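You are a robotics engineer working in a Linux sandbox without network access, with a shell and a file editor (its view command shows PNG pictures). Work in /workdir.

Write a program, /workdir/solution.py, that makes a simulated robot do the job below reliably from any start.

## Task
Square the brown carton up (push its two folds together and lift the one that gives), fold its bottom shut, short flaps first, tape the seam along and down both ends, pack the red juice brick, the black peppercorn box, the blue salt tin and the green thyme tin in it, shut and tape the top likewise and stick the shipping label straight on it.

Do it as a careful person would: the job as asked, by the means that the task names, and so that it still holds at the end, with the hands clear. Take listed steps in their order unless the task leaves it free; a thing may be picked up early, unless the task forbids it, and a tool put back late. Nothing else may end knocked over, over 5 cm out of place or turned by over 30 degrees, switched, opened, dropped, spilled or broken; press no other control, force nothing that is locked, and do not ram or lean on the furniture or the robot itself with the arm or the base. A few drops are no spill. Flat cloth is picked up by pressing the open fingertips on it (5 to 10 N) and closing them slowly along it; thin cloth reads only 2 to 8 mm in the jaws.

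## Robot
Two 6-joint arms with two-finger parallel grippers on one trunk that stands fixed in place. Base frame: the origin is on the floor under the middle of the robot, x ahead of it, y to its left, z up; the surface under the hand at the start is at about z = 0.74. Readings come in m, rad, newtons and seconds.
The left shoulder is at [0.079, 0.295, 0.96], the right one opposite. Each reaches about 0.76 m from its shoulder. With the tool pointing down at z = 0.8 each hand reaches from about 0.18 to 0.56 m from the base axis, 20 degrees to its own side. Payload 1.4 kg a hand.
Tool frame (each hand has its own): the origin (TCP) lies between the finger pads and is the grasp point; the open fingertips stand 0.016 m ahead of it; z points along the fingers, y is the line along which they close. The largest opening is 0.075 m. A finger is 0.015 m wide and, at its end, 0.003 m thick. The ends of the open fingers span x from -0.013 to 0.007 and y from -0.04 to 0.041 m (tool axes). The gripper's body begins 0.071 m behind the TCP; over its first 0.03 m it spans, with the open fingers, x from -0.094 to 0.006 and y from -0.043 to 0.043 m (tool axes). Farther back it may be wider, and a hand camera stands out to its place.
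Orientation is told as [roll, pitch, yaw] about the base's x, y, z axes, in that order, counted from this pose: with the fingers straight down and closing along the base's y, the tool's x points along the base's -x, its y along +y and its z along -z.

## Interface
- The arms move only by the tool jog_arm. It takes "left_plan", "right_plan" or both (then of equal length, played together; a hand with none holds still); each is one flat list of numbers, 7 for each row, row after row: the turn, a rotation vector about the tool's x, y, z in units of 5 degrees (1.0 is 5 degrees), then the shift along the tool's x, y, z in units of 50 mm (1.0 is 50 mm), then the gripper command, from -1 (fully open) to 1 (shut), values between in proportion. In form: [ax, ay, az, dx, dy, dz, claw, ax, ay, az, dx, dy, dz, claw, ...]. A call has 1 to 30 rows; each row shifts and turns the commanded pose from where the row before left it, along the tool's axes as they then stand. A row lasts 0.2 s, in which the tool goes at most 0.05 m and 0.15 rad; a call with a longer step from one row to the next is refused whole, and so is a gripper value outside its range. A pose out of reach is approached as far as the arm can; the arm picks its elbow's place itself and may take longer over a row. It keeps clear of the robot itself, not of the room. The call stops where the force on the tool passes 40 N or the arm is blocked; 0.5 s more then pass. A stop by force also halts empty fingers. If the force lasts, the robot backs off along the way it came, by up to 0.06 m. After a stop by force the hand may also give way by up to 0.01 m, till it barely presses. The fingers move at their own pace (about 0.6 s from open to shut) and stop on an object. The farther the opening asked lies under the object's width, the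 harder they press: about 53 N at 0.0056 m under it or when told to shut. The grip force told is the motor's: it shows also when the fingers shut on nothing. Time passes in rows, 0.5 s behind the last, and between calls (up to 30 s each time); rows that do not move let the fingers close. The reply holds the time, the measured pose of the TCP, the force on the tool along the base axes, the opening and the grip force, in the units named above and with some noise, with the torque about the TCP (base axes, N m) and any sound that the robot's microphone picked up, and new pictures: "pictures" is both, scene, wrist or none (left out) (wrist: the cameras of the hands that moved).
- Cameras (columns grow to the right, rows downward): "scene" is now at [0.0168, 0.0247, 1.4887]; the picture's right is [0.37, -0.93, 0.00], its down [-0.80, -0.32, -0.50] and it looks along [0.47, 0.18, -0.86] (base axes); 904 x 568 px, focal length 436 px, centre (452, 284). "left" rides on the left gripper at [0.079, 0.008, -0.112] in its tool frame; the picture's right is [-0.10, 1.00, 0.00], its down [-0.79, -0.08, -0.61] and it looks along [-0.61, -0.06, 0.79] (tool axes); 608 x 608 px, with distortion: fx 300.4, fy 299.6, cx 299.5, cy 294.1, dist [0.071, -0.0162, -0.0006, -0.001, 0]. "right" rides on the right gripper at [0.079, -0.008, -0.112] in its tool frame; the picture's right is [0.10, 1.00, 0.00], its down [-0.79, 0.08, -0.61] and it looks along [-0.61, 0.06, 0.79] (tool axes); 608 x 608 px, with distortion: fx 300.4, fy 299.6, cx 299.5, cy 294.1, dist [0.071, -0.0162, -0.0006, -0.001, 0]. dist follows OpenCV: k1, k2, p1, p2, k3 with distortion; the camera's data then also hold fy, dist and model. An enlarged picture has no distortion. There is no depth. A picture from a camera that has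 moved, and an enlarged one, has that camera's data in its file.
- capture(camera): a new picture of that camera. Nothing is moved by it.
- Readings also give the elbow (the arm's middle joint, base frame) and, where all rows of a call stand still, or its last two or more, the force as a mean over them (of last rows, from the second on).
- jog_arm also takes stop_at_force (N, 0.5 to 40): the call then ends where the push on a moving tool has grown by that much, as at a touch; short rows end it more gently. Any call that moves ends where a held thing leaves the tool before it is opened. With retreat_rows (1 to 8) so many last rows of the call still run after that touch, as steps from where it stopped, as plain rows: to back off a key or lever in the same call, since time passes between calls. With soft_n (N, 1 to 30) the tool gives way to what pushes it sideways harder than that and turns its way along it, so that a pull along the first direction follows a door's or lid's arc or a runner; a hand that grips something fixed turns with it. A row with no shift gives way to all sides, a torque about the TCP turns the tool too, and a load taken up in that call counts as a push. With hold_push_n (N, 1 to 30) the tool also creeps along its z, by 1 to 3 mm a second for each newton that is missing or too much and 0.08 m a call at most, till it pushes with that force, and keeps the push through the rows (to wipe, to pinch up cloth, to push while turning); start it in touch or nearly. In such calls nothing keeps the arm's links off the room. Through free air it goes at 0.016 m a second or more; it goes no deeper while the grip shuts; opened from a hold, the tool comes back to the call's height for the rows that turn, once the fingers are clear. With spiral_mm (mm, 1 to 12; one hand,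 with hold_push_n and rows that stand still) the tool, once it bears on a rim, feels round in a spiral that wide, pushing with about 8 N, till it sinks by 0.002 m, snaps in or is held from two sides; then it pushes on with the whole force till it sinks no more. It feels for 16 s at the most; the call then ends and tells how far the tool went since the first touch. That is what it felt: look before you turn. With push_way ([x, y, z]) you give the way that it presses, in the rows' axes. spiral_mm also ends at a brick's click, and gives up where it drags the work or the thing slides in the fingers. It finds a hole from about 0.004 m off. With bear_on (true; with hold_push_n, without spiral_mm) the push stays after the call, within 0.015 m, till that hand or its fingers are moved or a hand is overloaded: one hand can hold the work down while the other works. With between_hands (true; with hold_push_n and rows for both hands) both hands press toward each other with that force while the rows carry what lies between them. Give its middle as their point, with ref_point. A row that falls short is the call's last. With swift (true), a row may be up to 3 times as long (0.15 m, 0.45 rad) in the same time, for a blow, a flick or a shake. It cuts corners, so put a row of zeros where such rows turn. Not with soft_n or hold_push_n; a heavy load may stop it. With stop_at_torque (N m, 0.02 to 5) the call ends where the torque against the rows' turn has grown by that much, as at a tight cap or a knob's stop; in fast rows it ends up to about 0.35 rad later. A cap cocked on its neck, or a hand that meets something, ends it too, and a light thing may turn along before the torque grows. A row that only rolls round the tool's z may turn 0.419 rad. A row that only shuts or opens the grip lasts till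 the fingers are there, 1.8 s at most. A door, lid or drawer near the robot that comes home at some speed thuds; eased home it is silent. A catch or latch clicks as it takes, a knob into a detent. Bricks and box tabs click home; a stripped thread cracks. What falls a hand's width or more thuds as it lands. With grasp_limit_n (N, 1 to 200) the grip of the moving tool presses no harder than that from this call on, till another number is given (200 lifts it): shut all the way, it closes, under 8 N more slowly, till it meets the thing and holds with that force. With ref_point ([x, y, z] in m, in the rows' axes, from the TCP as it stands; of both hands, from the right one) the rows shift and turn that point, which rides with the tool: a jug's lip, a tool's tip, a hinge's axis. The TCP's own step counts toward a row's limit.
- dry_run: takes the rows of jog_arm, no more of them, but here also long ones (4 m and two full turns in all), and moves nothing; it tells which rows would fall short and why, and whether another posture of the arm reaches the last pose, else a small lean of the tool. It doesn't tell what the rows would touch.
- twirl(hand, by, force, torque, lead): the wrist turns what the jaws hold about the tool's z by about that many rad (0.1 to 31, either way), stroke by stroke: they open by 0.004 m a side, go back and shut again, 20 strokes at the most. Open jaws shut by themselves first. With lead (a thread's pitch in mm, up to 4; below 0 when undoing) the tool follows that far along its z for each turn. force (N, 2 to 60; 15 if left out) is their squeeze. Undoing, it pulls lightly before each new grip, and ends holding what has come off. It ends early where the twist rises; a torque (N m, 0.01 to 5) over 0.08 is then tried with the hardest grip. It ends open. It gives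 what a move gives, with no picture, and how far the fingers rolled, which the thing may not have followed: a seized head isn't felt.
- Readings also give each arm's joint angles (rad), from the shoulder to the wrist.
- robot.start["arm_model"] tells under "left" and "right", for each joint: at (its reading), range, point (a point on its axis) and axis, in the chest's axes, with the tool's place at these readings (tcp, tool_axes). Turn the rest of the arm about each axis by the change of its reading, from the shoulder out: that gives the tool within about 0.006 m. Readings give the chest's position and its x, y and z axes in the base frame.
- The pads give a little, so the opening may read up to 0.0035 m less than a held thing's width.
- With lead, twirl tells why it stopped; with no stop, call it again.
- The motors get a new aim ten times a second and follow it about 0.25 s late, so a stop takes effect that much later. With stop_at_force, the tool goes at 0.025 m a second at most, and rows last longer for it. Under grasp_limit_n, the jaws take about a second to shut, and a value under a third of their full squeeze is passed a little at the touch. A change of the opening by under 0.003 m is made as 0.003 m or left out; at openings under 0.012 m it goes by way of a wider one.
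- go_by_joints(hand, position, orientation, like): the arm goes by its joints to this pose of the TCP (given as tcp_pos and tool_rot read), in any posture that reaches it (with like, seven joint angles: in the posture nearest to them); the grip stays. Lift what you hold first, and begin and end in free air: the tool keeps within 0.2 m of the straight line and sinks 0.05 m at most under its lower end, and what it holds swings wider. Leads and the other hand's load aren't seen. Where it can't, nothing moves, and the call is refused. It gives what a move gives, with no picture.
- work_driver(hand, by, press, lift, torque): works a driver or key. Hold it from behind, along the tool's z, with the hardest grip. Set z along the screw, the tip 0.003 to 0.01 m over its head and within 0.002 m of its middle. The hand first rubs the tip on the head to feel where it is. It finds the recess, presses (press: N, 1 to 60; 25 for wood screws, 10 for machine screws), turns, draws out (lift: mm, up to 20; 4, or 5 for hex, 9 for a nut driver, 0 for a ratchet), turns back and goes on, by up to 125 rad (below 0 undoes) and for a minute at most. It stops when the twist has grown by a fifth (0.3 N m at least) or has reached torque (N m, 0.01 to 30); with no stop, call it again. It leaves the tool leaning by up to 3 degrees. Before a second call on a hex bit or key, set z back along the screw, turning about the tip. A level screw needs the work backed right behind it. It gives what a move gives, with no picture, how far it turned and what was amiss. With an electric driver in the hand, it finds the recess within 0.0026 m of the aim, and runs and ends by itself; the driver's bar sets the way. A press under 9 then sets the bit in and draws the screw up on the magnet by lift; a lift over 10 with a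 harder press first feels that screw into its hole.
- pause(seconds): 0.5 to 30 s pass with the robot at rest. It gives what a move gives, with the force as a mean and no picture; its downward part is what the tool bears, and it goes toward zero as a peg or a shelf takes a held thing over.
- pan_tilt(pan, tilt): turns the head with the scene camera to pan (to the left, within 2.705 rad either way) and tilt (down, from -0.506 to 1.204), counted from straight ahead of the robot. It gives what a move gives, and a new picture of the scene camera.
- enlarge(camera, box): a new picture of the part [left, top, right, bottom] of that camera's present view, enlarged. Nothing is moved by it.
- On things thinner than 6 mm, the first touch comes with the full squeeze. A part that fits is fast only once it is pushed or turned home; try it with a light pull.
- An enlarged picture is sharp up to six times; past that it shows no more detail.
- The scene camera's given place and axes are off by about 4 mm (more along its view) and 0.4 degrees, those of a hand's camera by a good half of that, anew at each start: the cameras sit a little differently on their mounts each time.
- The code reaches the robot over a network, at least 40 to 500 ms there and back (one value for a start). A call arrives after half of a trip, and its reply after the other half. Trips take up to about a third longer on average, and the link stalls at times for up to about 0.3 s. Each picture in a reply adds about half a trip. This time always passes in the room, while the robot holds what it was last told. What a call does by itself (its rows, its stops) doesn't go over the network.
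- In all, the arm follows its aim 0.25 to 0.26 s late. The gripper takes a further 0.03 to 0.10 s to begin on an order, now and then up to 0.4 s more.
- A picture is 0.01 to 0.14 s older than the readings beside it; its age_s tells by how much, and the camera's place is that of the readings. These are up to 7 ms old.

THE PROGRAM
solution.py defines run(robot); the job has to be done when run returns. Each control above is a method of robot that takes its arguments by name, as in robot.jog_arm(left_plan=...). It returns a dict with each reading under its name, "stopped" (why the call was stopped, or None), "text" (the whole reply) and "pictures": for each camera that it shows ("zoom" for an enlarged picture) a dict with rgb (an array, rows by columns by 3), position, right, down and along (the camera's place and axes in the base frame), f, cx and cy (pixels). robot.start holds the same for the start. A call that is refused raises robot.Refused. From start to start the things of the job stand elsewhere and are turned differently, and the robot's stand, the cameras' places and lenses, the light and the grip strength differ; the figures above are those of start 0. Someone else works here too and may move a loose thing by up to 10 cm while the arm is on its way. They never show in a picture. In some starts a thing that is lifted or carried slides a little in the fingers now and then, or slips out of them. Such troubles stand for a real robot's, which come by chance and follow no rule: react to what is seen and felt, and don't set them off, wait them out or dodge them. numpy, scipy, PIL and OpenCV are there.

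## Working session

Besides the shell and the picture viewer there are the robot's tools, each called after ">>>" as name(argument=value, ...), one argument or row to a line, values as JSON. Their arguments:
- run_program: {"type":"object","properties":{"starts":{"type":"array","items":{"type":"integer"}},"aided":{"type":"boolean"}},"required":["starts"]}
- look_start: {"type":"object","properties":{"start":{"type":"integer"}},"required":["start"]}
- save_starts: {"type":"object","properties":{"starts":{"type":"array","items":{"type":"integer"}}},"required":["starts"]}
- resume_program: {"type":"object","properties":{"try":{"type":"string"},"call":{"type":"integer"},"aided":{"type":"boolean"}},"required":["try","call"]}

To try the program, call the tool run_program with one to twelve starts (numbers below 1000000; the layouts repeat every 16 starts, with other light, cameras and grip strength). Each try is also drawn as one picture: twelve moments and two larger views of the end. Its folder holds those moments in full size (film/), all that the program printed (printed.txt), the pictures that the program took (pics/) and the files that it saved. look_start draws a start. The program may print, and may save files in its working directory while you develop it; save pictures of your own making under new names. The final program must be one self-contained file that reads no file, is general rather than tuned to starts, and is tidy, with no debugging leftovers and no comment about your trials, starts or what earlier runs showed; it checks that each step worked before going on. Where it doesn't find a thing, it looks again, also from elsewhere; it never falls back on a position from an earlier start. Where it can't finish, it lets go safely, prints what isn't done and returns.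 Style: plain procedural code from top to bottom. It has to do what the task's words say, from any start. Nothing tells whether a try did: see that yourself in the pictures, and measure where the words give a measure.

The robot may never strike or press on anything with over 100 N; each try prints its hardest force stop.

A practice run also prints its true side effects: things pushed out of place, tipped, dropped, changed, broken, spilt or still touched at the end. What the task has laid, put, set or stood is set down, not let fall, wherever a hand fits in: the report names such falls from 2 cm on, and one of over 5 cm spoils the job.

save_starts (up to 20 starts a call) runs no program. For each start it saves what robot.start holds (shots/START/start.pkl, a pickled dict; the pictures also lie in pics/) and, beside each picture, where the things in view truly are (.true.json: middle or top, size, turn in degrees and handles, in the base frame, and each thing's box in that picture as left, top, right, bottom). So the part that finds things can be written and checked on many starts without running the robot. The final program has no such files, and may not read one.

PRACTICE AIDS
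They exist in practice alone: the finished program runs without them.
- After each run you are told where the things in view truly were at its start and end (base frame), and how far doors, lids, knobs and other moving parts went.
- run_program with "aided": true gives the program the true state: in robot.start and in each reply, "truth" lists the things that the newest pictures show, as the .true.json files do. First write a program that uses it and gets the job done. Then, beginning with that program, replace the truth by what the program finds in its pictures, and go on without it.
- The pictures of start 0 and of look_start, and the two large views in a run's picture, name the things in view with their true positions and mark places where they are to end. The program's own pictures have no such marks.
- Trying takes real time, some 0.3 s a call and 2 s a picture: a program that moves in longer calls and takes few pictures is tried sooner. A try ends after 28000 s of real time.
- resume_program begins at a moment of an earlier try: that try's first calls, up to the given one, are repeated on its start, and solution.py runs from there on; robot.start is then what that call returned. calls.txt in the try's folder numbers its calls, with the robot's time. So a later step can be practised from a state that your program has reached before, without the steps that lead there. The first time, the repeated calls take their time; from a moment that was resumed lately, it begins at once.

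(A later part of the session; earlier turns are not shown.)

```bash
cd /workdir; cat see1.py gun0.py
```

```text
# ---- seeing
LENGTH, WIDTH, HEIGHT, FLAP, BOARD = 0.21, 0.15, 0.106, 0.0755, 0.0035
CORNERS = np.array(list(itertools.product((-1, 1), repeat=3)), float)
def panels(K, skew=np.pi / 2, flaps=np.zeros((2, 4))):
    """The carton's boards as boxes: 4 walls (front, left, back, right), their bottom flaps, their top flaps."""
    d = V(-np.cos(skew), np.sin(skew), 0) * WIDTH / 2
    ring = [-X * LENGTH / 2 - d, X * LENGTH / 2 - d, X * LENGTH / 2 + d, -X * LENGTH / 2 + d]
    walls, lids = [], [[], []]
    for i in range(4):
        p, q = ring[i], ring[(i + 1) % 4]; u = unit(q - p); out = np.cross(u, Z); mid = (p + q + out * BOARD) / 2; h = HEIGHT / 2 - 0.004 * (i % 2)
        walls.append(box(K @ frame(axes(out, u), mid), norm(q - p), 2 * h, BOARD))
        for end, up in enumerate((-Z, Z)):
            v = np.cos(flaps[end][i]) * up - np.sin(flaps[end][i]) * out
            lids[end].append(box(K @ frame(axes(np.cross(u, v), u), mid + up * h + v * FLAP / 2), norm(q - p) - 0.006, FLAP, BOARD))
    return walls + lids[0] + lids[1]
def picture(p):
    """A picture freed of distortion, with its camera's frame and matrix."""
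    M = np.array([[p['f'], 0, p['cx']], [0, p.get('fy', p['f']), p['cy']], [0, 0, 1]]); rgb = np.asarray(p['rgb'], np.uint8)
    if 'dist' in p: rgb = cv2.undistort(rgb, M, np.array(p['dist'], float))
    R = Rotation.from_matrix(np.column_stack([p['right'], p['down'], p['along']])).as_matrix()
    return {'rgb': rgb.astype(np.float32), 'T': frame(R, p['position']), 'M': M, 'hidden': np.zeros(rgb.shape[:2], np.uint8)}
def pixel(pic, P, T=None):
    p = at(inv(pic['T'] if T is None else T), P) @ pic['M'].T
    return p[..., :2] / np.maximum(p[..., 2:], 1e-3)
def sight(pic, uv):
    uv = np.asarray(uv, float)
    return np.concatenate([uv, np.ones(uv.shape[:-1] + (1,))], -1) @ np.linalg.inv(pic['M']).T @ pic['T'][:3, :3].T
def on_level(pic, uv, z):
    d = sight(pic, uv); o = pic['T'][:3, 3]
    return o + d * ((z - o[2]) / d[..., 2])[..., None]
def sample(image, uv, border=0):
    uv = np.asarray(uv, np.float32); flat = uv.reshape(len(uv), -1, 2)
    return cv2.remap(image, flat[..., 0], flat[..., 1], cv2.INTER_LINEAR, borderValue=border).reshape(uv.shape[:-1] + image.shape[2:])
def paint(pic, boxes):
    mask = np.zeros(pic['hidden'].shape, np.uint8)
    for T, half in boxes: cv2.fillConvexPoly(mask, cv2.convexHull(np.clip(pixel(pic, at(T, CORNERS * half)) * 8, -1e5, 1e5).astype(np.int32)), 1, shift=3)
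    return mask
def brown(pic):
    if 'brown' not in pic:
        c = cv2.GaussianBlur(pic['rgb'], (0, 0), 0.8)
        pic['brown'] = (c[..., 0] - c[..., 2]) / (c.sum(-1) + 30)
    return pic['brown']
def outline(pic, boxes, step=5):
    """Points on the boxes' common outline: whose they are, where on it, and the outward direction in the picture."""
    whose, local, normal, uv = [], [], [], []
    for k, (T, half) in enumerate(boxes):
        c = pixel(pic, at(T, CORNERS * half)); ring = cv2.convexHull(c.astype(np.float32), returnPoints=False)[:, 0]
        for i, j in zip(ring, np.roll(ring, -1)):
            n = min(int(norm(c[j] - c[i]) / step), 150)
            if n < 2: continue
            p = (CORNERS[i] + (CORNERS[j] - CORNERS[i]) * ((np.arange(n) + 0.5) / n)[:, None]) * half
            whose += [k] * n; local.append(p); uv.append(pixel(pic, at(T, p))); normal += [unit((c[j] - c[i])[::-1] * (1, -1))] * n
    whose, local, normal, uv = np.array(whose), np.vstack(local), np.array(normal), np.vstack(uv)
    mask = paint(pic, boxes).astype(np.float32)
    free = (sample(mask, uv + 2 * normal) + sample(mask, uv + 6 * normal) < 0.3) & (sample(mask, uv - 4 * normal) > 0.5)
    return whose[free], local[free], normal[free], uv[free]
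def edges(pic, image, uv, normal, reach):
    """Where, along each normal, the image steps down; and whether it does."""
    w = max(2, reach // 4); t = np.arange(-reach - w, reach + w + 1.0)
    lines = uv[:, None] + t[:, None] * normal[:, None]
    run = np.cumsum(sample(image, lines), 1)
    fall = (2 * run[:, w:-w] - run[:, :-2 * w] - run[:, 2 * w:]) / w
    i = (fall * np.exp(-0.3 * (t[w:-w] / reach) ** 2))[:, 1:-1].argmax(1) + 1; k = np.arange(len(uv))
    a, b, c = fall[k, i - 1], fall[k, i], fall[k, i + 1]
    off = t[w + i] + 0.5 + np.clip(0.5 * (a - c) / np.minimum(a - 2 * b + c, -1e-6), -1, 1)
    return off, b, sample(pic['hidden'].astype(np.float32), lines, 1).max(1) < 0.5
def solve(misfit, x, spread, scale, times=4):
    """Robust least squares with a pull toward zero; spread is each unknown's likely size."""
    for _ in range(times):
        r = misfit(x); J = np.column_stack([misfit(x + 1e-3 * s * e) - r for s, e in zip(spread, np.eye(len(x)))]) / 1e-3
        w = 1 / (1 + (r / scale) ** 2) ** 2 / scale ** 2
        H = J.T @ (J * w[:, None]) + np.eye(len(x))
        x = x - spread * np.linalg.solve(H, J.T @ (w * r) + x / spread)
    return x, H
def fit_outline(pics, shape, x, spread, reaches=(24, 12, 6, 4), camera=lambda x, pic: pic['T']):
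    """Fit the unknowns x so that the outline of the boxes shape(x) lies on the edges of the brown in the pictures."""
    for reach in reaches:
        seen, boxes, count = [], shape(x), 0
        for pic in pics:
            view = dict(pic, T=camera(x, pic)); whose, local, normal, uv = outline(view, boxes)
            if not len(uv): continue
            off, fall, clear = edges(view, brown(pic), uv, normal, reach); ok = clear & (fall > 0.035); count += clear.sum()
            seen.append((pic, whose[ok], local[ok], normal[ok], dot(uv[ok], normal[ok]) + off[ok]))
        def misfit(x):
            T = np.array([b[0] for b in shape(x)])
            return np.concatenate([dot(pixel(pic, (T[k, :3, :3] @ p[..., None])[..., 0] + T[k, :3, 3], camera(x, pic)), n) - goal for pic, k, p, n, goal in seen])
        x, H = solve(misfit, x, spread, reach / 2.5)
    return x, (np.abs(misfit(x)) < 1.5).sum() / max(count, 1), H, misfit(x)
def flat_frame(x, y, turn, skew=2 * D):
    """The frame of the carton lying on its front wall, from that wall's middle and the heading of its top."""
    R = np.column_stack([level(turn + np.pi / 2), Z, level(turn)])
    return frame(R, V(x, y, TABLE + BOARD) + R @ V(-np.cos(skew), np.sin(skew), 0) * WIDTH / 2)
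def hide(pic, P, r):
    """Mark what these balls hide."""
    p = at(inv(pic['T']), P); ring = np.stack([np.cos(np.arange(12) * 30 * D), np.sin(np.arange(12) * 30 * D)], -1)
    for c, radius in zip(p, r):
        if c[2] < 0.3 * norm(c) or norm(c) < 1.05 * radius: continue
        rim = (c + ring @ axes(c, Y)[:, :2].T * radius / np.sqrt(1 - radius ** 2 / dot(c, c))) @ pic['M'].T
        if rim[:, 2].min() > 0.002: cv2.fillConvexPoly(pic['hidden'], (rim[:, :2] / rim[:, 2:]).astype(np.int32), 1)
ARM_SPREAD = np.r_[V(1, 1, 1, 2.5, 2.5, 2.5) * D, [0.07] * 6, [0.6 * D] * 3, [0.006] * 3, [0.25 * D] * 3, [0.002] * 3]
def camera_frame(p): return frame(Rotation.from_matrix(np.column_stack([p['right'], p['down'], p['along']])).as_matrix(), p['position'])
def view(camera, p):
    """A picture with its camera's corrected place, and what the robot itself hides in it."""
    pic = picture(p); pic['told'] = pic['T']
    if camera == 'scene': pic['T'] = pic['T'] @ nudge(S['head'])
    else:
        pic['q'], pic['mount'] = joints(camera), inv(reading(camera)) @ pic['T']
        pic['T'] = pose(camera) @ pic['mount'] @ nudge(S['fix'][camera][18:])
        pic['hidden'][max(0, int(p['cy'] + 0.42 * p['f'])):] = 1
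    for hand in HANDS:
        P, r = balls(hand, joints(hand), opening(hand)); n = 24 if hand == camera else None
        hide(pic, P[:n], r[:n] + (0.003 if hand == camera else 0.008))
    for T, half in S['things']['plate']: pic['hidden'] |= paint(pic, [(shifted(T, 0.05 * T[:3, 0] * 2), half * V(0.38, 1, 1))]) if camera == 'scene' else 0
    pic['hidden'][:5] = pic['hidden'][-5:] = pic['hidden'][:, :5] = pic['hidden'][:, -5:] = 1
    return pic
def look(camera): return view(camera, call('capture', camera=camera)['pictures'][camera])
def calibrate(hand, boxes, middle, count=14):
    """Learn where the arm truly stands, from pictures of the flat carton that its camera takes in many postures."""
    mount = S['mount'][hand]
    Q = S['rng'].uniform(LOW + V(0.9, 0.9, 0.6, 0.1, 0.15, 0.1), HIGH - V(0.9, 0.6, 0.3, 0.1, 0.15, 0.1), (200000, 6))
    T = fk(hand, Q) @ mount; v = middle - T[:, :3, 3]; d = norm(v); v = unit(v)
    Q = Q[(d > 0.27) & (d < 0.42) & (dot(v, T[:, :3, 2]) > np.cos(22 * D)) & (v[:, 2] < -0.6) & (dot(v, T[:, :3, 1]) < 0.1)]
    Q = Q[gap(hand, Q) > 0.06]; stops, pics = [Q[0]], []
    while len(stops) < count: stops.append(Q[np.min([norm((Q - q) * V(2, 2, 2, 1, 1, 0.7)) for q in stops], 0).argmax()])
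    while stops:
        travel(hand, stops.pop(np.argmin([norm(q - S['aim'][hand]) for q in stops])), 0.075, room=0.05); pics.append(look(hand))
    camera = lambda x, pic: links(hand, pic['q'], x)[0] @ mount @ nudge(x[18:])
    S['fix'][hand], share = fit_outline(pics, lambda x: boxes, np.zeros(24), ARM_SPREAD, (40, 24, 12, 6, 4), camera)[:2]
    P('calibrated', hand, share, np.round(S['fix'][hand][:6] / D, 1), np.round(S['fix'][hand][12:18], 3))
def park(hand): travel(hand, PARK + V(0.3 if hand == 'left' else -0.3, 0, 0, 0, 0, 0))
GUN_BALLS = np.array([(0.0345 + 0.027 * np.cos(a), 0.0075 + 0.027 * np.sin(a), 0, 0.035) for a in np.arange(6) * 60 * D] + [(0.1415, -0.0505, z, 0.013) for z in (-0.018, 0, 0.018)]
                     + [(0.128, -0.028, z, 0.007) for z in (-0.02, 0, 0.02)] + [(0.1, -0.025, -0.022, 0.012)] + [(x, -0.017, 0, 0.018) for x in (-0.14, -0.11, -0.08, -0.05)])
ROLLER = V(0.1415, -0.0505, 0)
def carry(hand, T, b): S['held'][hand] = None if b is None else np.column_stack([at(T, b[:, :3]), b[:, 3]])
def prepare(robot):
    begin(robot); truth(); st = restore()
    S['top'] = box(place(0.68, 0.06, 0), 0.7, 0.95, 0)
    if st: return st
    S['head'] = np.zeros(6); S['mount'] = {h: inv(reading(h)) @ camera_frame(robot.start['pictures'][h]) for h in HANDS}
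    for h in HANDS: park(h)
    call('pan_tilt', pan=0, tilt=1.0); true_things()
    c = TR['brown carton']; K = flat_frame(*c['centre'][:2], (c['yaw'] + 90) * D); F = true_frame('shipping label'); f = at(F, 0, 0.026, -0.038)
    S['things']['label feeder'] = [box(frame(F[:3, :3], f), 0.12, 0.118, 0.075)]
    S['things']['walls'] = [box(frame(np.eye(3), (0.5, f[1] + 0.235 + 0.15, 1)), 3, 0.3, 2), box(frame(np.eye(3), (f[0] + 0.126 + 0.15, f[1] - 0.3, 0.87)), 0.3, 0.36, 0.28)]
    for h in HANDS: calibrate(h, panels(K, 2 * D), K[:3, 3]); park(h)
    true_things(); mark('calibrated')
    return 'calibrated'
# ---- the tape gun
def gun_boxes(G): return [box(shifted(G, G[:3, :3] @ middle), *size) for middle, size in (((0.0345, 0.0075, 0), (0.11, 0.11, 0.058)), ((0.12, -0.03, 0), (0.07, 0.065, 0.058)), ((-0.09, -0.017, 0), (0.13, 0.024, 0.034)))]
def set_gun(G): S['gun'] = G; S['things']['gun'] = gun_boxes(G)
def gun_at(x, y, turn): return frame(rz(turn), V(x, y, TABLE + 0.029))
def gun_grip(taping):
    """The hand's pose in the gun's frame; for taping, the camera is on the roller's side."""
    z = V(np.sin(15 * D * taping), 0, -np.cos(15 * D * taping))
    return frame(axes(z, X if taping else -X), V(-0.05, -0.017, 0) + z * 0.018)
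def take_gun(taping):
    S['grip'] = grip = gun_grip(taping); T = S['gun'] @ grip
    travel('right', shifted(T, 0.07 * Z), 0.06); go('right', T); servo('right', T); jaws('right', 0)
    if not 0.015 < opening('right') < 0.028: raise Failed('the gun is not in the hand')
    del S['things']['gun']; carry('right', inv(grip), GUN_BALLS); S['load']['right'] = 3.8 * Z, at(inv(grip), 0.02, -0.005, 0)
    go('right', shifted(T, 0.08 * Z))
    gun('lifted')  # dev
def put_gun(G):
    T = G @ S['grip']; travel('right', shifted(T, 0.08 * Z), speed=0.15); go('right', shifted(T, 0.01 * Z)); servo('right', shifted(T, 0.004 * Z))
    S['load']['right'] = None; go('right', T, speed=0.05); jaws('right', 0.06); carry('right', None, None); set_gun(G); go('right', shifted(T, 0.08 * Z))
    gun('put')  # dev
def gun(tag):  # dev
    g=truth().get('red tape gun');G=pose('right')@inv(S['grip']);E=inv(G)
    P('   gun',tag,g and g['centre'],'off',(np.round(at(E,g['centre'])*1e3),g['yaw'],g['tilt']) if g else None,'| model',round(heading(G[:3,0])/D),round(np.arccos(G[2,2])/D),'beta',round(np.arcsin(G[2,1])/D),'roller',np.round(at(G,ROLLER),3),'F',np.round(felt('right',at(inv(S['grip']),ROLLER)),1),'o',opening('right'))
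```

```bash
cd /workdir; cat job1.py
```

```text
# ---- the carton
def carton_boxes(): return panels(S['K'], S['skew'], S['flaps'])
def set_carton(K, skew, flaps):
    S.update(K=K, skew=skew, flaps=np.array(flaps, float)); S['things']['carton'] = carton_boxes()
def stages(states):
    """The carton's boards, each with a frame for every one of these states."""
    return [(np.array([b[0] for b in same]), same[0][1]) for same in zip(*[panels(*state) for state in states])]
def resting(K, skew, flaps):
    """The carton's frame, moved up or down till its lowest corner is on the table."""
    return shifted(K, (TABLE - min(at(T, CORNERS * half)[:, 2].min() for T, half in panels(K, skew, flaps))) * Z)
def sheet():
    """The frame of the lying carton's front wall: x toward the top flaps, y toward the left fold."""
    K = S['K']; p = at(K, V(np.cos(S['skew']), -np.sin(S['skew']), 0) * WIDTH / 2)
    return frame(rz(heading(K[:3, 2])), V(p[0], p[1], TABLE))
def scene(point, half=None):
    """A picture from the head, turned to the point; with half, enlarged to that many metres round it."""
    pic = look('scene')
    if half is None: return pic
    u = pixel(pic, point); r = half * pic['M'][0, 0] / norm(point - pic['T'][:3, 3]); h, w = pic['hidden'].shape; r = V(r * w / h, r)
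    u = np.clip(u, r, V(w, h) - r)
    return view('scene', call('enlarge', camera='scene', box=[int(a) for a in np.r_[u - r, u + r]])['pictures']['zoom'])
def measure(skew=3 * D, flaps=8 * D, place=0.02, turn=10 * D):
    """Look at the carton where it rests, and fit its place, skew and flaps, each within about that much of what is expected."""
    K, was = S['K'], S['flaps']; pics = [scene(K[:3, 3], 0.2)]
    lying = abs(K[2, 1]) > 0.7
    def state(x):
        a, f = S['skew'] + x[3], was + x[4:].reshape(2, 4); T = frame(rz(x[2]) @ K[:3, :3], K[:3, 3] + V(x[0], x[1], 0))
        if lying: T[2, 3] = TABLE + BOARD + np.sin(a) * WIDTH / 2
        return T, a, f
    spread = np.r_[place, place, turn, skew, np.broadcast_to(flaps, (2, 4)).ravel()]
    fits = [fit_outline(pics, lambda x: panels(*state(x)), V(0, 0, 0, s * skew, *[0] * 8), spread, (48, 32, 16, 8, 5)) for s in (0, -1, 1)]
    x, share = max(fits, key=lambda f: f[1])[:2]
    set_carton(*state(x))
    report('measured %.2f' % share, pics[0])  # dev
    return share
def notch(angle, dip, toward, camera, x=0.0, width=0.032):
    """The pose in which the open fingertips straddle the lying carton's right fold when its walls stand at this angle."""
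    dip = np.clip(angle + 22 * D, dip * D, 68 * D); T = tool(90 - dip / D, toward, camera, 0 * Z); a = max(angle, dip)
    fold = V(x, -LENGTH / 2 - WIDTH * np.cos(angle) - BOARD * np.sin(angle), BOARD + WIDTH * np.sin(angle) - BOARD * np.cos(angle))
    deep = min(width * np.cos(dip) / np.sin(a), (fold[2] + 0.002) / np.sin(dip))
    return shifted(T, fold + deep * V(0, np.cos(a), -np.sin(a)) + np.sign(T[2, 1]) * T[:3, 1] * width / 2)
def lying(C, skew): return flat_frame(*C[:2, 3], heading(C[:3, 0]), skew)
def bend_walls(angle):
    """Push the two folds together, and press the walls on over to this angle, from which they spring back."""
    C = sheet(); A = C[:3, :3]; skew = S['skew']; turn = 100 * D; angles = np.linspace(min(skew, 90 * D), turn, int(max(turn - skew, 0) / (13 * D)) + 2); rest = angle - 44 * D
    lean = lambda a: max(3, a / D - 50); y = LENGTH / 2 + 0.004
    stops = ways(lambda t, x: [tool(lean(skew), t, -90, x, y + 0.011 + z * np.tan(lean(skew) * D), z) for z in (0.06, 0)] + [tool(lean(a), t, -90, x, y, 0.001) for a in angles] + [tool(lean(turn), t, -90, x, y + 0.1, 0.12)],
                 (-90, -75, -105, -60), (0, -0.015, -0.03))
    folds = ways(lambda *way: [shifted(notch(skew, *way), V(0, -0.045, 0.04))] + [notch(a, *way) for a in [skew, *angles, *np.linspace(turn + 6 * D, angle, 4), angle - 15 * D, angle - 30 * D, rest]],
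                 (42, 48, 54, 60), (90, 80, 100, 70, 110), (90, -90))
    def plan(shift):
        G = shifted(C, A @ shift); frames = np.array([C, C] + [G] * (len(angles) + 1))
        yield G, min([clearance(panels(lying(G, a), a)) for a in (skew, 60 * D, turn, angle)] + [inside(at(G, CORNERS * V(0.06, 0.105, 0)))]) / 0.015
        yield pick('left', frames, stops, 0.015, width=0, touch=['table', 'carton'], skip=['arm'], carton=stages([(lying(T, a), a) for T, a in zip(frames, [skew, skew, *angles, turn])]))
        yield pick('right', np.array([*frames] + [G] * 6), folds, 0.015, width=0.032, touch=['table'], skip=['carton', 'arm'])
    shifts = [V(x, y, 0) for x in (0, -0.03, -0.06, 0.03) for y in np.arange(-0.13, 0.02, 0.026)]
    shift, rating = search(lambda s: (r for _, r in plan(s)), shifts, norm(np.array(shifts)))
    G, (above, down, *stop, away), (near, first, *arc) = [p for p, _ in plan(shift)]; P('shift', shift)
    def squeeze(L, R, force, weight, speed=0.08):
        across = L[:3, 3] - R[:3, 3]; F = force * unit(across)
        play({'left': bear('left', L, -F * V(1, 1, 0) - weight * Z), 'right': bear('right', R, F)}, speed)
        loc(G, round(force, 1))  # dev
        return dot(tip('left') - tip('right') - across, unit(across))
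    travel('left', above, 0); go('left', shifted(down, 0.009 * Z)); push('left', down, -4 * Z)
    travel('right', near, 0.032); go('right', shifted(first, -0.03 * A[:, 1]), first, speed=0.06)
    squeeze(shifted(stop[0], -A @ shift), first, 4, 3, 0.03); loose, more = squeeze(stop[0], arc[0], 5, 3, 0.05), 0
    for L, R, a in zip(stop[1:], arc[1:], angles[1:]):
        while squeeze(L, R, min(13, 30 * norm(L[:3, 3] - R[:3, 3]) / np.sin(a)) + more, 3) - loose > 0.003 + 0.012 * np.sin(a):
            more += 2.5
            if more > 8: raise Failed('the walls do not give')
        more = max(0, more - 2.5)
    arc = arc[len(stop):]
    play({'left': bear('left', stop[-1], -2 * A[:, 1]), 'right': bear('right', arc[0], A @ V(0, 2.5, -12))}, 0.08)
    loc(G, 'down')  # dev
    go('left', shifted(stop[-1], A @ V(0, 0.02, 0.02)), away)
    loc(G, 'left off')  # dev
    for T, f in zip(arc[1:], (11, 10, 10, 4, 2, 0)):
        push('right', T, A @ V(0, 0.2, -1) * f)
        loc(G, np.round(at(inv(G), T[:3, 3]), 3))  # dev
    go('right', shifted(arc[-1], A @ V(0, -0.06, 0.05)))
    set_carton(lying(G, rest), rest, S['flaps'])
def pinch(half, side, slant, along, flip):
    """A pose in a flap's frame with the jaws on its corner, slanted from along the hinge toward the hinge."""
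    z = V(-side * np.cos(slant * D), -np.sin(slant * D), 0)
    return frame(axes(z, np.cross(z, Z) * flip), V(side * (half - 0.018 - along), FLAP / 2 - 0.018, 0) + 0.012 * z)
def upper_end(K): return int(K[2, 2] > 0)
def carton_path(K, goal):
    """The carton's frames on its way between two places, just clear of the table, and a rating of the room that it has."""
    shape = S['skew'], S['flaps']
    path = [K] + [shifted(resting(between(K, goal, t), *shape), 0.02 * Z) for t in np.linspace(0, 1, 7)] + [goal]
    return path, min([clearance(panels(T, *shape)) for T in path[2::2]] + [inside(at(goal, CORNERS * V(0.065, 0.04, 0.03)))]) / 0.02
def carry_ways(goal, end):
    """The best pinch of each hand on each flap of one end, for the carton's way to this frame."""
    K = S['K']; skew, flaps = S['skew'], S['flaps']; boards = panels(np.eye(4), skew, flaps); path, room = carton_path(K, goal)
    frames = np.array([K] + path + [goal]); moving = stages([(T, skew, flaps) for T in frames])
    for k in range(4 + 4 * end, 8 + 4 * end):
        F, half = boards[k]
        def way(*how):
            T = pinch(half[0], *how); back = shifted(T, -0.05 * T[:3, 2])
            return F @ np.array([back] + [T] * len(path) + [back])
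        options = ways(way, (1, -1), (45, 60, 30, 75, 15, 90, 0, 105, -15), (0, 0.025, 0.05), (1, -1))
        for hand in HANDS:
            poses, rating = pick(hand, frames, options, 0.012, width=0.03, skip=['arm'], carton=moving[:k] + moving[k + 1:])
            yield min(room, rating) - 0.1 * (flaps[end, k % 4] > -20 * D), hand, k, poses
def move_carton(goals, prices, end):
    """Pinch a flap of one end, and carry the carton to one of these frames."""
    goal, rating = search(lambda G: [max(w[0] for w in carry_ways(G, end))], goals, prices)
    rating, hand, k, (near, grip, *way, down, off) = max(carry_ways(goal, end), key=lambda w: w[0])
    P('move', hand, k, np.round(goal[:3, 3], 3), heading(goal[:3, 0]) / D, rating)  # dev
    travel(hand, near, 0.04); go(hand, grip, speed=0.06); servo(hand, grip); jaws(hand, 0)
    loc(np.eye(4), 'pinched')  # dev
    for T in way:
        go(hand, T)
        loc(np.eye(4), 'carry')  # dev
    go(hand, down, speed=0.05); servo(hand, down); jaws(hand, 0.03)
    loc(np.eye(4), 'down')  # dev
    go(hand, off, speed=0.06); set_carton(goal, S['skew'], S['flaps'])
    return hand
def standing(x, y, turn, end):
    """The frame of the carton standing with this end up."""
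    return resting(frame(rz(turn) @ rx(np.pi * (1 - end)), V(x, y, 1)), S['skew'], S['flaps'])
def hinge(K, i, way=1):
    """The frame at the middle of an upper flap's hinge: z up, and x inward, or outward for the other way."""
    T, half = panels(K, S['skew'])[i]
    return frame(rz(heading(-way * T[:3, 2])), T[:3, 3] + half[1] * Z)
def on_flap(angle, pitch, roll, camera, side, r, width):
    """The pose, in a hinge's frame, in which the outer finger's pad bears on the flap at this angle; the fingers lean inward by pitch, along the hinge by roll."""
    R = ry(-pitch * D) @ rx(roll * D) @ aim_axes(0, 0, camera * D)
    return frame(R, r * V(np.sin(angle), 0, np.cos(angle)) + BOARD / 2 * V(-np.cos(angle), 0, np.sin(angle)) + side * Y + np.sign(R[0, 1]) * R[:, 1] * width / 2)
def turned(flaps, end, angles):
    flaps = flaps.copy()
    for i, a in angles.items(): flaps[end, i] = a
    return flaps
def sweep(hand, K, i, states, width, r, pitches, rolls, sides, other=None, away=V(-0.04, 0, 0.07), sense=1):
    """The best way for this hand's outer pad to follow an upper flap through these states of the flaps, and its rating."""
    angles = [sense * f[upper_end(K), i] for f in states]
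    def way(pitch, roll, side, camera):
        T = [on_flap(a, p, roll, camera, side, r, width) for a, p in zip(angles, np.linspace(*pitch, len(angles)))]
        return [shifted(T[0], V(-0.03, 0, 0.015))] + T + [shifted(T[-1], away)]
    moving = stages([(K, S['skew'], f) for f in [states[0], *states, states[-1]]])
    return pick(hand, hinge(K, i, sense), ways(way, pitches, rolls, sides, (90, -90)), 0.008, width=width, touch=['carton'], tips=12, skip=['arm'] * (other is None), carton=moving,
                other=None if other is None else ik(OTHER[hand], other)[0])
def sides(K, flaps): return sorted(flaps, key=lambda i: -hinge(K, i)[1, 3])
def states(flaps, end, which, *rows): return [turned(flaps, end, dict(zip(which, np.array(row) * D))) for row in rows]
def follow(K, jobs, steps, hold=None, sense=1):
    """Let each hand lead its flap through these states; a job is the flap, the way, the jaws' opening and the force."""
    end = upper_end(K)
    for k, f in enumerate(steps):
        aims = {}
        for hand, (i, W, width, force) in jobs.items():
            H = hinge(K, i, sense); F = H[:3, :3] @ V(np.cos(f[end, i]), 0, -sense * np.sin(f[end, i])) * min(force, 1 + 2 * k)
            aims[hand] = bear(hand, W[k + 1], F, -np.sign(W[k + 1][:3, 1] @ H[:3, 0]) * Y * width / 2)
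            if hold is not None: aims[OTHER[hand]] = bear(OTHER[hand], hold, -F * V(1, 1, 0) - 7 * Z)
        play(aims, 0.07)
        loc(K, 'fold')  # dev
        if max(norm(felt(hand)) for hand in jobs) > 16: raise Failed('a flap is stuck')
def ends(K): return sorted((1, 3), key=lambda i: hinge(K, i)[0, 3])
ROLLS = (0, 15, -15, 30, -30, 45, -45)
def crease_ways(K, flaps):
    end = upper_end(K); near, far = ends(K); side = (2 * end - 1) * 0.09 * (np.pi / 2 - S['skew'])
    steps = [turned(flaps, end, {i: flaps[end, i] + t * (85 * D - flaps[end, i]) for i in (near, far)}) for t in np.linspace(0, 1, 6)]
    R, rating = sweep('right', K, far, steps, 0.03, 0.058, [(p, q) for p in (15, 0, -15, -30) for q in (15, 0)], ROLLS, [side]); yield R, rating, steps
    L, rating = sweep('left', K, near, steps, 0.03, 0.058, [(p, p) for p in (40, 50, 30)], ROLLS, [side], R[-3:-1]); yield L, rating, steps
def crease_short_flaps():
    """Push both short flaps in at once, which also holds the carton square."""
    K = S['K']; end = upper_end(K); near, far = ends(K); (R, _, steps), (L, _, _) = crease_ways(K, S['flaps'])
    travel('right', R[0], 0.03); travel('left', L[0], 0.03)
    follow(K, {'left': (near, L, 0.03, 5), 'right': (far, R, 0.03, 5)}, steps)
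    play({'left': bear('left', L[[-3, -4, -1]]), 'right': bear('right', R[[-3, -4, -1]])}, 0.08)
    set_carton(K, 87 * D, turned(steps[-1], end, {near: 48 * D, far: 48 * D}))
def locking_ways(K, flaps):
    end = upper_end(K); near, far = ends(K); long = sides(K, (0, 2))[0]; a, b = flaps[end, [near, far]] / D
    steps = states(flaps, end, (near, far), (a, b), (65, b + 3), (80, b + 10), (92, 68), (92, 82), (92, 92))
    way = np.sign(hinge(K, far)[:3, 1] @ hinge(K, long)[:3, 0])
    R, rating = sweep('right', K, far, steps, 0.075, 0.067, [(p, 0) for p in (0, -15)], -way * V(20, 25, 15, 10), [way * 0.025], away=0.1 * Z); yield R, rating, steps
    L, rating = sweep('left', K, near, steps, 0.03, 0.05, [(p, p) for p in (45, 55, 35)], ROLLS, way * V(0.012, 0.022), R[-3:-1]); yield L, rating, steps
    steps = [turned(steps[-1], end, {long: a}) for a in np.linspace(flaps[end, long], 75 * D, 7)]
    L, rating = sweep('left', K, long, steps, 0.035, 0.055, [(p, p) for p in (45, 55, 35, 20)], ROLLS, (0, 0.015, -0.015), R[-2]); yield L, rating, steps
def lock_short_flaps():
    """Hold both short flaps down with the right hand's open fingers, and fold a long flap over them."""
    K = S['K']; end = upper_end(K); near, far = ends(K); long = sides(K, (0, 2))[0]
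    (R, _, short), (L, _, _), (M, _, first) = locking_ways(K, S['flaps'])
    travel('right', R[0], 0.075); travel('left', L[0], 0.03); servo('right', shifted(R[1], hinge(K, far)[:3, :3] @ V(-0.008, 0, 0.008)))
    follow(K, {'left': (near, L, 0.03, 5), 'right': (far, R, 0.075, 3)}, short)
    push('right', R[-2], -7 * Z); go('left', L[-1]); set_carton(K, S['skew'], first[0])
    loc(K, 'held')  # dev
    call('capture', camera='right')  # dev
    travel('left', M[0], 0.035); follow(K, {'left': (long, M, 0.035, 5)}, first, R[-2])
    go('right', R[-1]); park('right'); H = hinge(K, long)[:3, :3]
    push('left', shifted(M[-2], H @ V(0.002, 0, -0.016)), -8 * Z)
    loc(K, 'over')  # dev
    go('left', M[-2], M[-3], M[-1])
    set_carton(K, S['skew'], turned(short[-1], end, {long: 40 * D, near: 86 * D, far: 86 * D}))
def shutting_ways(K, flaps):
    end = upper_end(K); left, right = sides(K, (0, 2))
    steps = [turned(flaps, end, {left: a}) for a in np.linspace(flaps[end, left], 90 * D, 4)]
    L, rating = sweep('left', K, left, steps, 0.02, 0.05, [(p, 10) for p in (25, 10)], (0, 12, -12, 24, -24), (0, -0.02, 0.02, -0.04, 0.04)); yield L, rating, steps
    steps = [turned(steps[-1], end, {right: a}) for a in np.linspace(flaps[end, right], 90 * D, 7)]
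    R, rating = sweep('right', K, right, steps, 0.03, 0.052, [(p, p) for p in (45, 55, 35)], ROLLS, (0, 0.015, -0.015, 0.03, -0.03), L[-2]); yield R, rating, steps
def shut_long_flaps():
    """Hold the carton by the long flap that is down, and fold the other."""
    K = S['K']; end = upper_end(K); left, right = sides(K, (0, 2)); (L, _, first), (R, _, second) = shutting_ways(K, S['flaps'])
    travel('left', L[0], 0.02); follow(K, {'left': (left, L, 0.02, 7)}, first); set_carton(K, S['skew'], second[0])
    travel('right', R[0], 0.03); follow(K, {'right': (right, R, 0.03, 6)}, second, L[-2])
    go('right', R[-3], R[-4], R[-1]); go('left', L[-3], L[-4], L[-1])
    set_carton(K, S['skew'], turned(second[-1], end, {left: 45 * D, right: 45 * D}))
def clasp(side, way, along):
    """A pose in the carton's frame with the open fingertips on a long wall; the fingers slant a little toward a heading in that wall."""
    z = V(np.cos(way * D), 0, np.sin(way * D)) * np.sin(14 * D) - side * np.cos(14 * D) * Y
    return frame(axes(z, side * Y), V(along, side * (WIDTH / 2 + BOARD + 0.001), 0.01))
def tipping_ways(x, y, turn):
    """The carton's way to this place, and on over its far end; and each hand's best clasp for that."""
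    K = S['K']; ahead = np.sign(K[0, 0]); square = frame(rz(turn - heading(ahead * K[:3, 0])) @ K[:3, :3], V(x, y, K[2, 3]))
    path, room = carton_path(square, resting(square @ frame(ry(-ahead * 90 * D), 0 * Z), S['skew'], S['flaps'])); yield path[-1], room
    for hand, side in zip(HANDS, np.sign(K[1, 1]) * V(1, -1)):
        def way(heading):
            T = clasp(side, heading, -0.03 * ahead); back = shifted(T, side * 0.03 * Y); W = [G @ T for G in path]
            return [frame(W[0][:3, :3], at(K, p[:3, 3])) for p in (back, T)] + W + [path[-1] @ back]
        yield pick(hand, np.eye(4), ways(way, range(0, 360, 10)), 0.012, width=0.04, skip=['arm', 'carton'])
def tip_over():
    """Take the carton between both hands by its long walls, and lay it on its far end."""
    places = list(itertools.product(np.arange(0.37, 0.52, 0.03), (0, 0.02, -0.02), V(0, 3, -3, 6, -6) * D))
    spot, rating = search(lambda p: (r for _, r in tipping_ways(*p)), places, [norm(V(x - 0.43, y)) + abs(t) / 2 for x, y, t in places])
    goal, L, R = [p for p, _ in tipping_ways(*spot)]; P('tip', spot, rating)
    def hold(k, force, speed=0.08):
        F = force * unit((L[k] - R[k])[:3, 3]); play({'left': bear('left', L[k], -F), 'right': bear('right', R[k], F)}, speed)
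        loc(np.eye(4), k)  # dev
    travel('left', L[0], 0.04); travel('right', R[0], 0.04)
    for hand, W in zip(HANDS, (L, R)): servo(hand, between(W[0], W[1], 0.5))
    hold(1, 5, 0.03); hold(2, 6, 0.04); hold(2, 9)
    if abs(norm(tip('left') - tip('right')) - WIDTH - 2 * BOARD) > 0.015: raise Failed('the carton is not between the hands')
    for k in range(3, len(L) - 1): hold(k, 9)
    hold(-2, 0, 0.03); play({'left': bear('left', L[-1]), 'right': bear('right', R[-1])}, 0.06)
    set_carton(goal, S['skew'], S['flaps'])
```

```bash
cd /workdir; cat tape1.py pack1.py x16.py dev.py b.sh mk.py off.py q.sh
```

```text
# ---- taping
END = LENGTH / 2 + BOARD
def seam(K):
    """The frame on the middle of the upper seam: x along it toward the robot, z up."""
    return frame(rz(heading(-np.sign(K[0, 0]) * K[:3, 0])), K[:3, 3] + (HEIGHT / 2 + BOARD) * Z)
def gun_pose(p, tilt):
    """The hand's pose in the seam's frame, with the gun's roller at this place and its handle tilted forward."""
    R = ry(tilt * D) @ np.column_stack([-Z, -X, Y])
    return frame(R, p - R @ ROLLER) @ S['grip']
def roller(H): return at(inv(H) @ pose('right') @ inv(S['grip']), ROLLER)
def press_roller(H, p, tilt, force, hold):
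    """Bring the roller to this place with this force, while the left hand holds the carton against it; gives the force still wanting."""
    F = H[:3, :3] @ force; point = at(inv(S['grip']), ROLLER); aims = {'right': bear('right', H @ gun_pose(p, tilt), F, point)}
    if hold is not None: aims['left'] = bear('left', hold, -0.8 * F * V(1, 1, 0) - 16 * Z)
    r = play(aims, 0.05)
    P('  roller', np.round(roller(H), 3), np.round(p, 3), round(tilt), np.round(force, 1), np.round(H[:3, :3].T @ felt('right', point), 1), 'L', np.round(at(inv(H), tip('left')), 3), re.findall('heard.*', r['text'])); show()  # dev
def wanting(H, error):
    """The force that moves the roller by this much."""
    J = H[:3, :3].T @ jacobian('right', joints('right'), at(inv(S['grip']), ROLLER))[:3]
    return np.linalg.solve(J / STIFF @ J.T, error)
def roll(H, into, step, goal, tilt, hold):
    """Roll along a face of the carton in steps, keeping to the seam's line, till the roller has come as far as goal."""
    start = roller(H); way = unit(step); force = 6 * into + V(0.7, 0, 2) * way; free = 1 - np.abs(into)
    for _ in range(30):
        left = goal - dot(roller(H), way)
        if left < 0.003: return
        p = roller(H) * V(1, 0, 1) + way * min(left, norm(step)); press_roller(H, p, tilt(p), force, hold)
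        if dot(roller(H) - start, into) > 0.02: raise Failed('the roller has run off the carton')
        force = 6 * into + free * np.clip(force + V(0.6, 0.4, 0.6) * wanting(H, free * (p - roller(H))), V(-3, -2, -5), V(3, 2, 5))
    raise Failed('the roller is stuck')
def hover(H, p, tilt, hold, near):
    """Bring the roller to this place through the air."""
    force = 0 * Z
    for _ in range(5):
        press_roller(H, p, tilt, force, hold)
        if (np.abs(p - roller(H)) < near).all(): return force
        force = force + 0.8 * wanting(H, p - roller(H))
    return force
def top_hold(hand, H, other, places):
    """The best way for this hand to press its open fingertips on the shut end, clear of the other arm in these poses."""
    options = ways(lambda x, y, lean, toward, camera: [tool(lean, toward, camera, x, y, z) for z in (0.04, 0)], places, (0, 0.02, -0.02), (15, 20, 8), range(90, 271, 30), (180, 0))
    return pick(hand, H, options, 0.02, width=0.05, touch=['carton'], other=ik(OTHER[hand], np.array(other))[0])
def both_flaps(angle, x, lean, width):
    """The pose, in the seam's frame, in which the open fingertips bear on both long flaps at this angle."""
    return tool(lean, 180, 180, x, 0, (WIDTH - width) / 2 / np.tan(angle))
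def hold_long_flaps(H):
    """Catch both long flaps with the left hand's open fingers, and press them shut."""
    K = S['K']; end = upper_end(K); first = np.clip(S['flaps'][end, [0, 2]].min(), 35 * D, 70 * D); T = H @ both_flaps(first, 0.07, 22, 0.075)
    travel('left', shifted(T, 0.035 * Z), 0.075); servo('left', shifted(T, 0.022 * Z))
    for a, width, force in ((first, 0.075, 2), ((first + 70 * D) / 2, 0.064, 6), (72 * D, 0.05, 10), (90 * D, 0.044, 16)):
        T = H @ both_flaps(a, 0.07, 22, width); push('left', T, -force * Z, widths={'left': width})
        loc(H, round(a / D))  # dev
    if at(inv(H), tip('left'))[2] > 0.008: raise Failed('the long flaps do not shut')
    set_carton(K, S['skew'], turned(S['flaps'], end, {i: 90 * D for i in range(4)}))
    return T
def lift_off(hand, T, away=0.06 * Z): push(hand, T, 0 * Z, 0.1); go(hand, shifted(T, away))
def tape():
    """Roll the gun up the far wall, along the seam and down the near wall, and cut the tape."""
    H = seam(S['K']); A = H[:3, :3]; hold = hold_long_flaps(H); p = V(-END - 0.012, 0, -0.047); upright = lambda p: 3; S['heard'] = ''
    travel('right', H @ gun_pose(p - 0.035 * X, 3), speed=0.15); servo('right', H @ gun_pose(p - 0.012 * X, 3))
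    press_roller(H, p, 3, 6 * X, hold); roll(H, X, 0.008 * Z, -0.014, upright, hold); far = roller(H)[0]; near = far + 2 * END + 0.022
    press_roller(H, roller(H), 3, 0.5 * X + 1.5 * Z, hold); hover(H, V(far, 0, 0.022), 3, hold, V(0.02, 0.02, 0.005))
    force = hover(H, V(far + 0.022, 0, 0.02), 3, hold, V(0.005, 0.006, 0.01)); press_roller(H, V(far + 0.022, 0, 0.011), 3, force * X - 6 * Z, hold)
    if roller(H)[2] < -0.003: raise Failed('the roller has missed the top')
    roll(H, -Z, 0.014 * X, far + 0.06, upright, hold); press_roller(H, roller(H), 3, -8 * Z, None); lift_off('left', hold, A @ V(0.02, 0, 0.06)); park('left')
    roll(H, -Z, 0.014 * X, near - 0.028, lambda p: np.interp(p[0], (-0.04, END - 0.02), (3, 52)), None); top = roller(H)[2]
    (above, hold), _ = top_hold('left', H, [H @ gun_pose(V(near, 0, z), t) for z, t in ((0.012, 52), (-0.055, 52), (-0.055, 30))], (-0.04, -0.02, -0.06))
    travel('left', above, 0.05); go('left', hold); push('left', hold, -16 * Z)
    hover(H, V(near, 0, top), 52, hold, V(0.004, 0.01, 0.01)); hover(H, V(near, 0, top - 0.026), 52, hold, V(0.008, 0.005, 0.005))
    press_roller(H, V(near - 0.004, 0, top - 0.026), 52, -6 * X, hold); roll(H, -X, -0.009 * Z, 0.063 - top, lambda p: 52, hold); p = roller(H)
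    P(S['heard'])  # dev
    whole = 'snap' not in S['heard'] and S['heard'].count('rip') >= 8; S['heard'] = ''
    for tilt in (44, 36, 29, 22):
        press_roller(H, p, tilt, -4 * X, hold)
        if 'snap' in S['heard']: break
    press_roller(H, p + 0.03 * X, tilt, 0 * X, hold); go('right', H @ gun_pose(p + V(0.03, 0, 0.1), tilt)); lift_off('left', hold)
    return whole
def peek(hand, point, way, d=0.22):  # dev
    Q = S['rng'].uniform(LOW + V(0.9, 0.9, 0.6, 0.1, 0.1, 0.1), HIGH - V(0.9, 0.3, 0.3, 0.1, 0.1, 0.1), (300000, 6))
    T = fk(hand, Q) @ S['mount'][hand]; v = point - T[:, :3, 3]; r = norm(v); v = unit(v)
    ok = (abs(r - d) < 0.06) & (dot(v, T[:, :3, 2]) > np.cos(25 * D)) & (dot(v, T[:, :3, 1]) < 0.1); Q, v = Q[ok], v[ok]
    ok = gap(hand, Q) > 0.04; Q, v = Q[ok], v[ok]
    travel(hand, Q[dot(v, unit(way)).argmax()]); zoom(hand, point, 150)
# ---- packing
FLOOR = TABLE + 2 * BOARD + 0.001
SLOTS = {'red juice brick': (-0.05, 0.034), 'black peppercorn box': (-0.05, -0.034), 'blue salt tin': (0.035, 0.034), 'green thyme tin': (0.035, -0.034)}
def bend_near_flap(sense):
    """Hold the carton by its far short flap, and bend the near one out of the hand's way (-1), or upright again (1)."""
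    K = S['K']; near, far = ends(K); boards = carton_boxes(); F, half = boards.pop(8 + far)
    steps = [turned(S['flaps'], 1, {near: a}) for a in np.linspace(S['flaps'][1, near], (55 if sense > 0 else -110) * D, 9)]
    def way(*how):
        T = pinch(half[0], *how)
        return [shifted(T, -0.05 * T[:3, 2]), T]
    (above, hold), rating = pick('right', F, ways(way, (1, -1), (120, 105, 135), (0.06, 0.045), (1, -1)), 0.012, width=0.03, skip=['arm'], carton=boards)
    pitches = [(p, q) for p in (55, 45) for q in (40, 50)] if sense > 0 else [(p, q) for p in (0, -10, -20) for q in (-20, -30)]
    L, rating = sweep('left', K, near, steps, 0.02, 0.058, pitches, ROLLS, (0, -0.02, 0.02), np.array([above, hold]), V(-0.04, 0, 0.13), sense)
    travel('right', above, 0.03); go('right', hold, speed=0.06); servo('right', hold); jaws('right', 0)
    travel('left', L[0], 0.02); follow(K, {'left': (near, L, 0.02, 5)}, steps, hold, sense)
    go('left', L[-3], L[-4], L[-5], L[-1]); push('right', hold, 0 * Z); jaws('right', 0.03); go('right', above)
    set_carton(K, S['skew'], turned(steps[-1], 1, {near: min(sense, 0) * 55 * D}))
def item_grip(half, lean, turn):
    """The hand's pose in an item's frame: the jaws close along its y, on its upper part."""
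    return frame(rz(turn * D), 0 * Z) @ tool(lean, 0, 180, (half[0] - half[1]) * 0.5, 0, half[2] - 0.02)
def item_balls(half): return np.column_stack([np.vstack([CORNERS, CORNERS[::2] * V(1, 0, 1), CORNERS[::2] * V(0, 1, 1)]) * (half - 0.006), np.full(16, 0.006)])
def packing_ways(name, lean):
    """The best way to take this item with the fingers leaning so far, and to set it into the carton."""
    G, half = S['things'][name][0]; width = min(2 * half[1] + 0.022, 0.075); K = S['K']; grip = item_grip(half, lean, 0)
    turns = range(0, 360, 20) if abs(half[0] - half[1]) < 0.001 else (0, 180)
    yield pick('left', G, ways(lambda t: [shifted(item_grip(half, lean, t), z * Z) for z in (0.07, 0)], turns), 0.008, width=width, skip=[name])
    def way(tilt, pitch, turn, du):
        T = frame(rx(tilt * D) @ ry(pitch * D) @ rz(turn * D), V(*SLOTS[name], FLOOR - TABLE + half[2] + 0.015) + du * X) @ grip; entry = tool(15, 0, 180, -0.06, 0, 0.215)
        over = shifted(T, V(0, -T[1, 2] * 0.03, 0.04))
        return [entry, tool(15, 0, 180, -0.02, 0, 0.16), between(tool(15, 0, 180, -0.02, 0, 0.16), over, 0.6), over, T]
    carry('left', inv(grip), item_balls(half))
    best = pick('left', place(*K[:2, 3], heading(np.sign(K[0, 0]) * K[:3, 0])), ways(way, np.sign(SLOTS[name][1]) * V(12, 17, 22), (0, 6, -6, 12), (0, 10, -10), (0, 0.006, -0.006)), 0.01, width=2 * half[1] + 0.008, skip=[name])
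    carry('left', None, None); yield best
def pack(name):
    """Take an item gently with the left hand, and set it down in its corner of the carton."""
    lean, rating = search(lambda a: (r for _, r in packing_ways(name, a)), (0, 8, 15, 22), (0, 0.01, 0.02, 0.03))
    (above, grip), way = [p for p, _ in packing_ways(name, lean)]; G, half = S['things'][name][0]; held = inv(item_grip(half, lean, 0))
    travel('left', above, min(2 * half[1] + 0.022, 0.075)); servo('left', shifted(grip, 0.03 * Z)); go('left', grip, speed=0.06); servo('left', grip)
    jaws('left', 0, grasp_limit_n=10)
    if abs(opening('left') - 2 * half[1]) > 0.008: raise Failed('the %s is not in the hand' % name)
    del S['things'][name]; carry('left', held, item_balls(half)); S['load']['left'] = Z, 0 * Z
    go('left', above); travel('left', way[0], speed=0.15); go('left', way[1]); servo('left', way[1], 1); go('left', *way[2:4], speed=0.08); servo('left', way[3])
    go('left', shifted(way[4], -0.008 * Z), speed=0.05); S['load']['left'] = None
    loc(np.eye(4), name)  # dev
    jaws('left', 2 * half[1] + 0.01, grasp_limit_n=200); carry('left', None, None); T = way[4] @ held
    S['things'][name] = [box(frame(rz(heading(T[:3, 0])), V(*T[:2, 3], FLOOR + half[2])), *2 * half)]
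    go('left', *way[::-1])
    P('   item', TR[name], np.round(S['things'][name][0][0][:3, 3], 3))  # dev
def run(robot):
    st=prepare(robot);T=lambda *a:V([0.1]*4,a)*D
    if st=='packed':
        for n in SLOTS: del S['things'][n]
        set_carton(S['K'],S['skew'],turned(S['flaps'],1,{0:0,2:0}))
        bend_near_flap(1);park('left');park('right');measure(1*D,T(1,12,1,3));mark('unspread');st='unspread'
    if st=='unspread':
        crease_short_flaps();park('left');park('right');measure(1*D,T(1,12,1,12));mark('creased2');st='creased2'
    if st=='creased2':
        lock_short_flaps();park('left');f=np.full(4,1.);f[sides(S['K'],(0,2))[0]]=10;measure(1*D,T(*f));mark('locked2');st='locked2'
    if st=='locked2':
        shut_long_flaps();park('left');park('right');measure(1*D,T(8,1,8,1));mark('shut2');st='shut2'
    if st=='shut2':
        take_gun(1);P('whole',tape());park('left');put_gun(gun_at(0.535,-0.269,72*D));park('right');measure(1*D,1*D);mark('taped2')
def loc(C,tag):
    show(tag);P('      ',*['%s %s %s'%(h[0],np.round(at(inv(C),tip(h)),3),np.round(C[:3,:3].T@felt(h),1)) for h in HANDS])
def report(tag,pic=None):
    T,h=S['things']['carton'][0]
    P('  ==',tag,'front wall',np.round(T[:3,3],3),'K',np.round(S['K'][:3,3],3),'long axis %.1f skew %.1f'%(heading(S['K'][:3,0])/D,S['skew']/D),np.round(S['flaps']/D).astype(int).tolist());show()
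    if pic is not None:
        im=np.ascontiguousarray(pic['rgb'].astype(np.uint8)[:,:,::-1]);im[pic['hidden']>0,0]=140
        for u in outline(pic,carton_boxes())[3]: cv2.circle(im,tuple(int(a) for a in u),1,(255,255,0),-1)
        cv2.imwrite('fit_%03d.png'%S['n'],im)
def true_K():
    c=TR['brown carton'];a=c['yaw']*D;mid=V(*c['centre'])+level(a+np.pi/2)*0.07675
    set_carton(frame(rz(a+np.pi)@rx(np.pi),V(mid[0],mid[1],S['K'][2,3])),S['skew'],S['flaps'])
# b.sh xfile [run mark]
python mk.py lib2.py see1.py gun0.py job1.py tape1.py pack1.py dev.py "$@"
import sys,pickle,base64,zlib,glob
files=[a for a in sys.argv[1:] if a.endswith('.py')];rest=[a for a in sys.argv[1:] if not a.endswith('.py')]
src=''.join(open(f).read() for f in files)
if rest:
    d=glob.glob('runs/'+rest[0]+'*')[0];m=pickle.load(open(d+'/marks.pkl','rb'))[rest[1]]
    src+='\nSTATE=%r\n'%((rest[1],base64.b64encode(zlib.compress(m))),);print(d,'call',pickle.loads(m)[0]['n'])
open('solution.py','w').write(src)
# offline helper: from off import *; load('056','gun')
import glob,sys
for f in ('lib2.py','see1.py','gun0.py','job1.py','tape1.py','pack1.py','dev.py'): exec(open(f).read(),globals())
def P(*a): print(*a)
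def load(run,name):
    s,t=pickle.loads(pickle.load(open(glob.glob('runs/'+run+'*')[0]+'/marks.pkl','rb'))[name]);S.update(load={h:None for h in HANDS});S.update(s);TR.update(t)
def joints(h): return S['aim'][h]
grep -vE '^(#|      )' $(ls -d runs/*/ | tail -1)log.txt | sed 's/  */ /g; s/np.float64//g; s/bbf:90 //; s/fbf:90 //; s/lbf:90 //; s/rbf:90//' | cut -c1-${1:-190}
```

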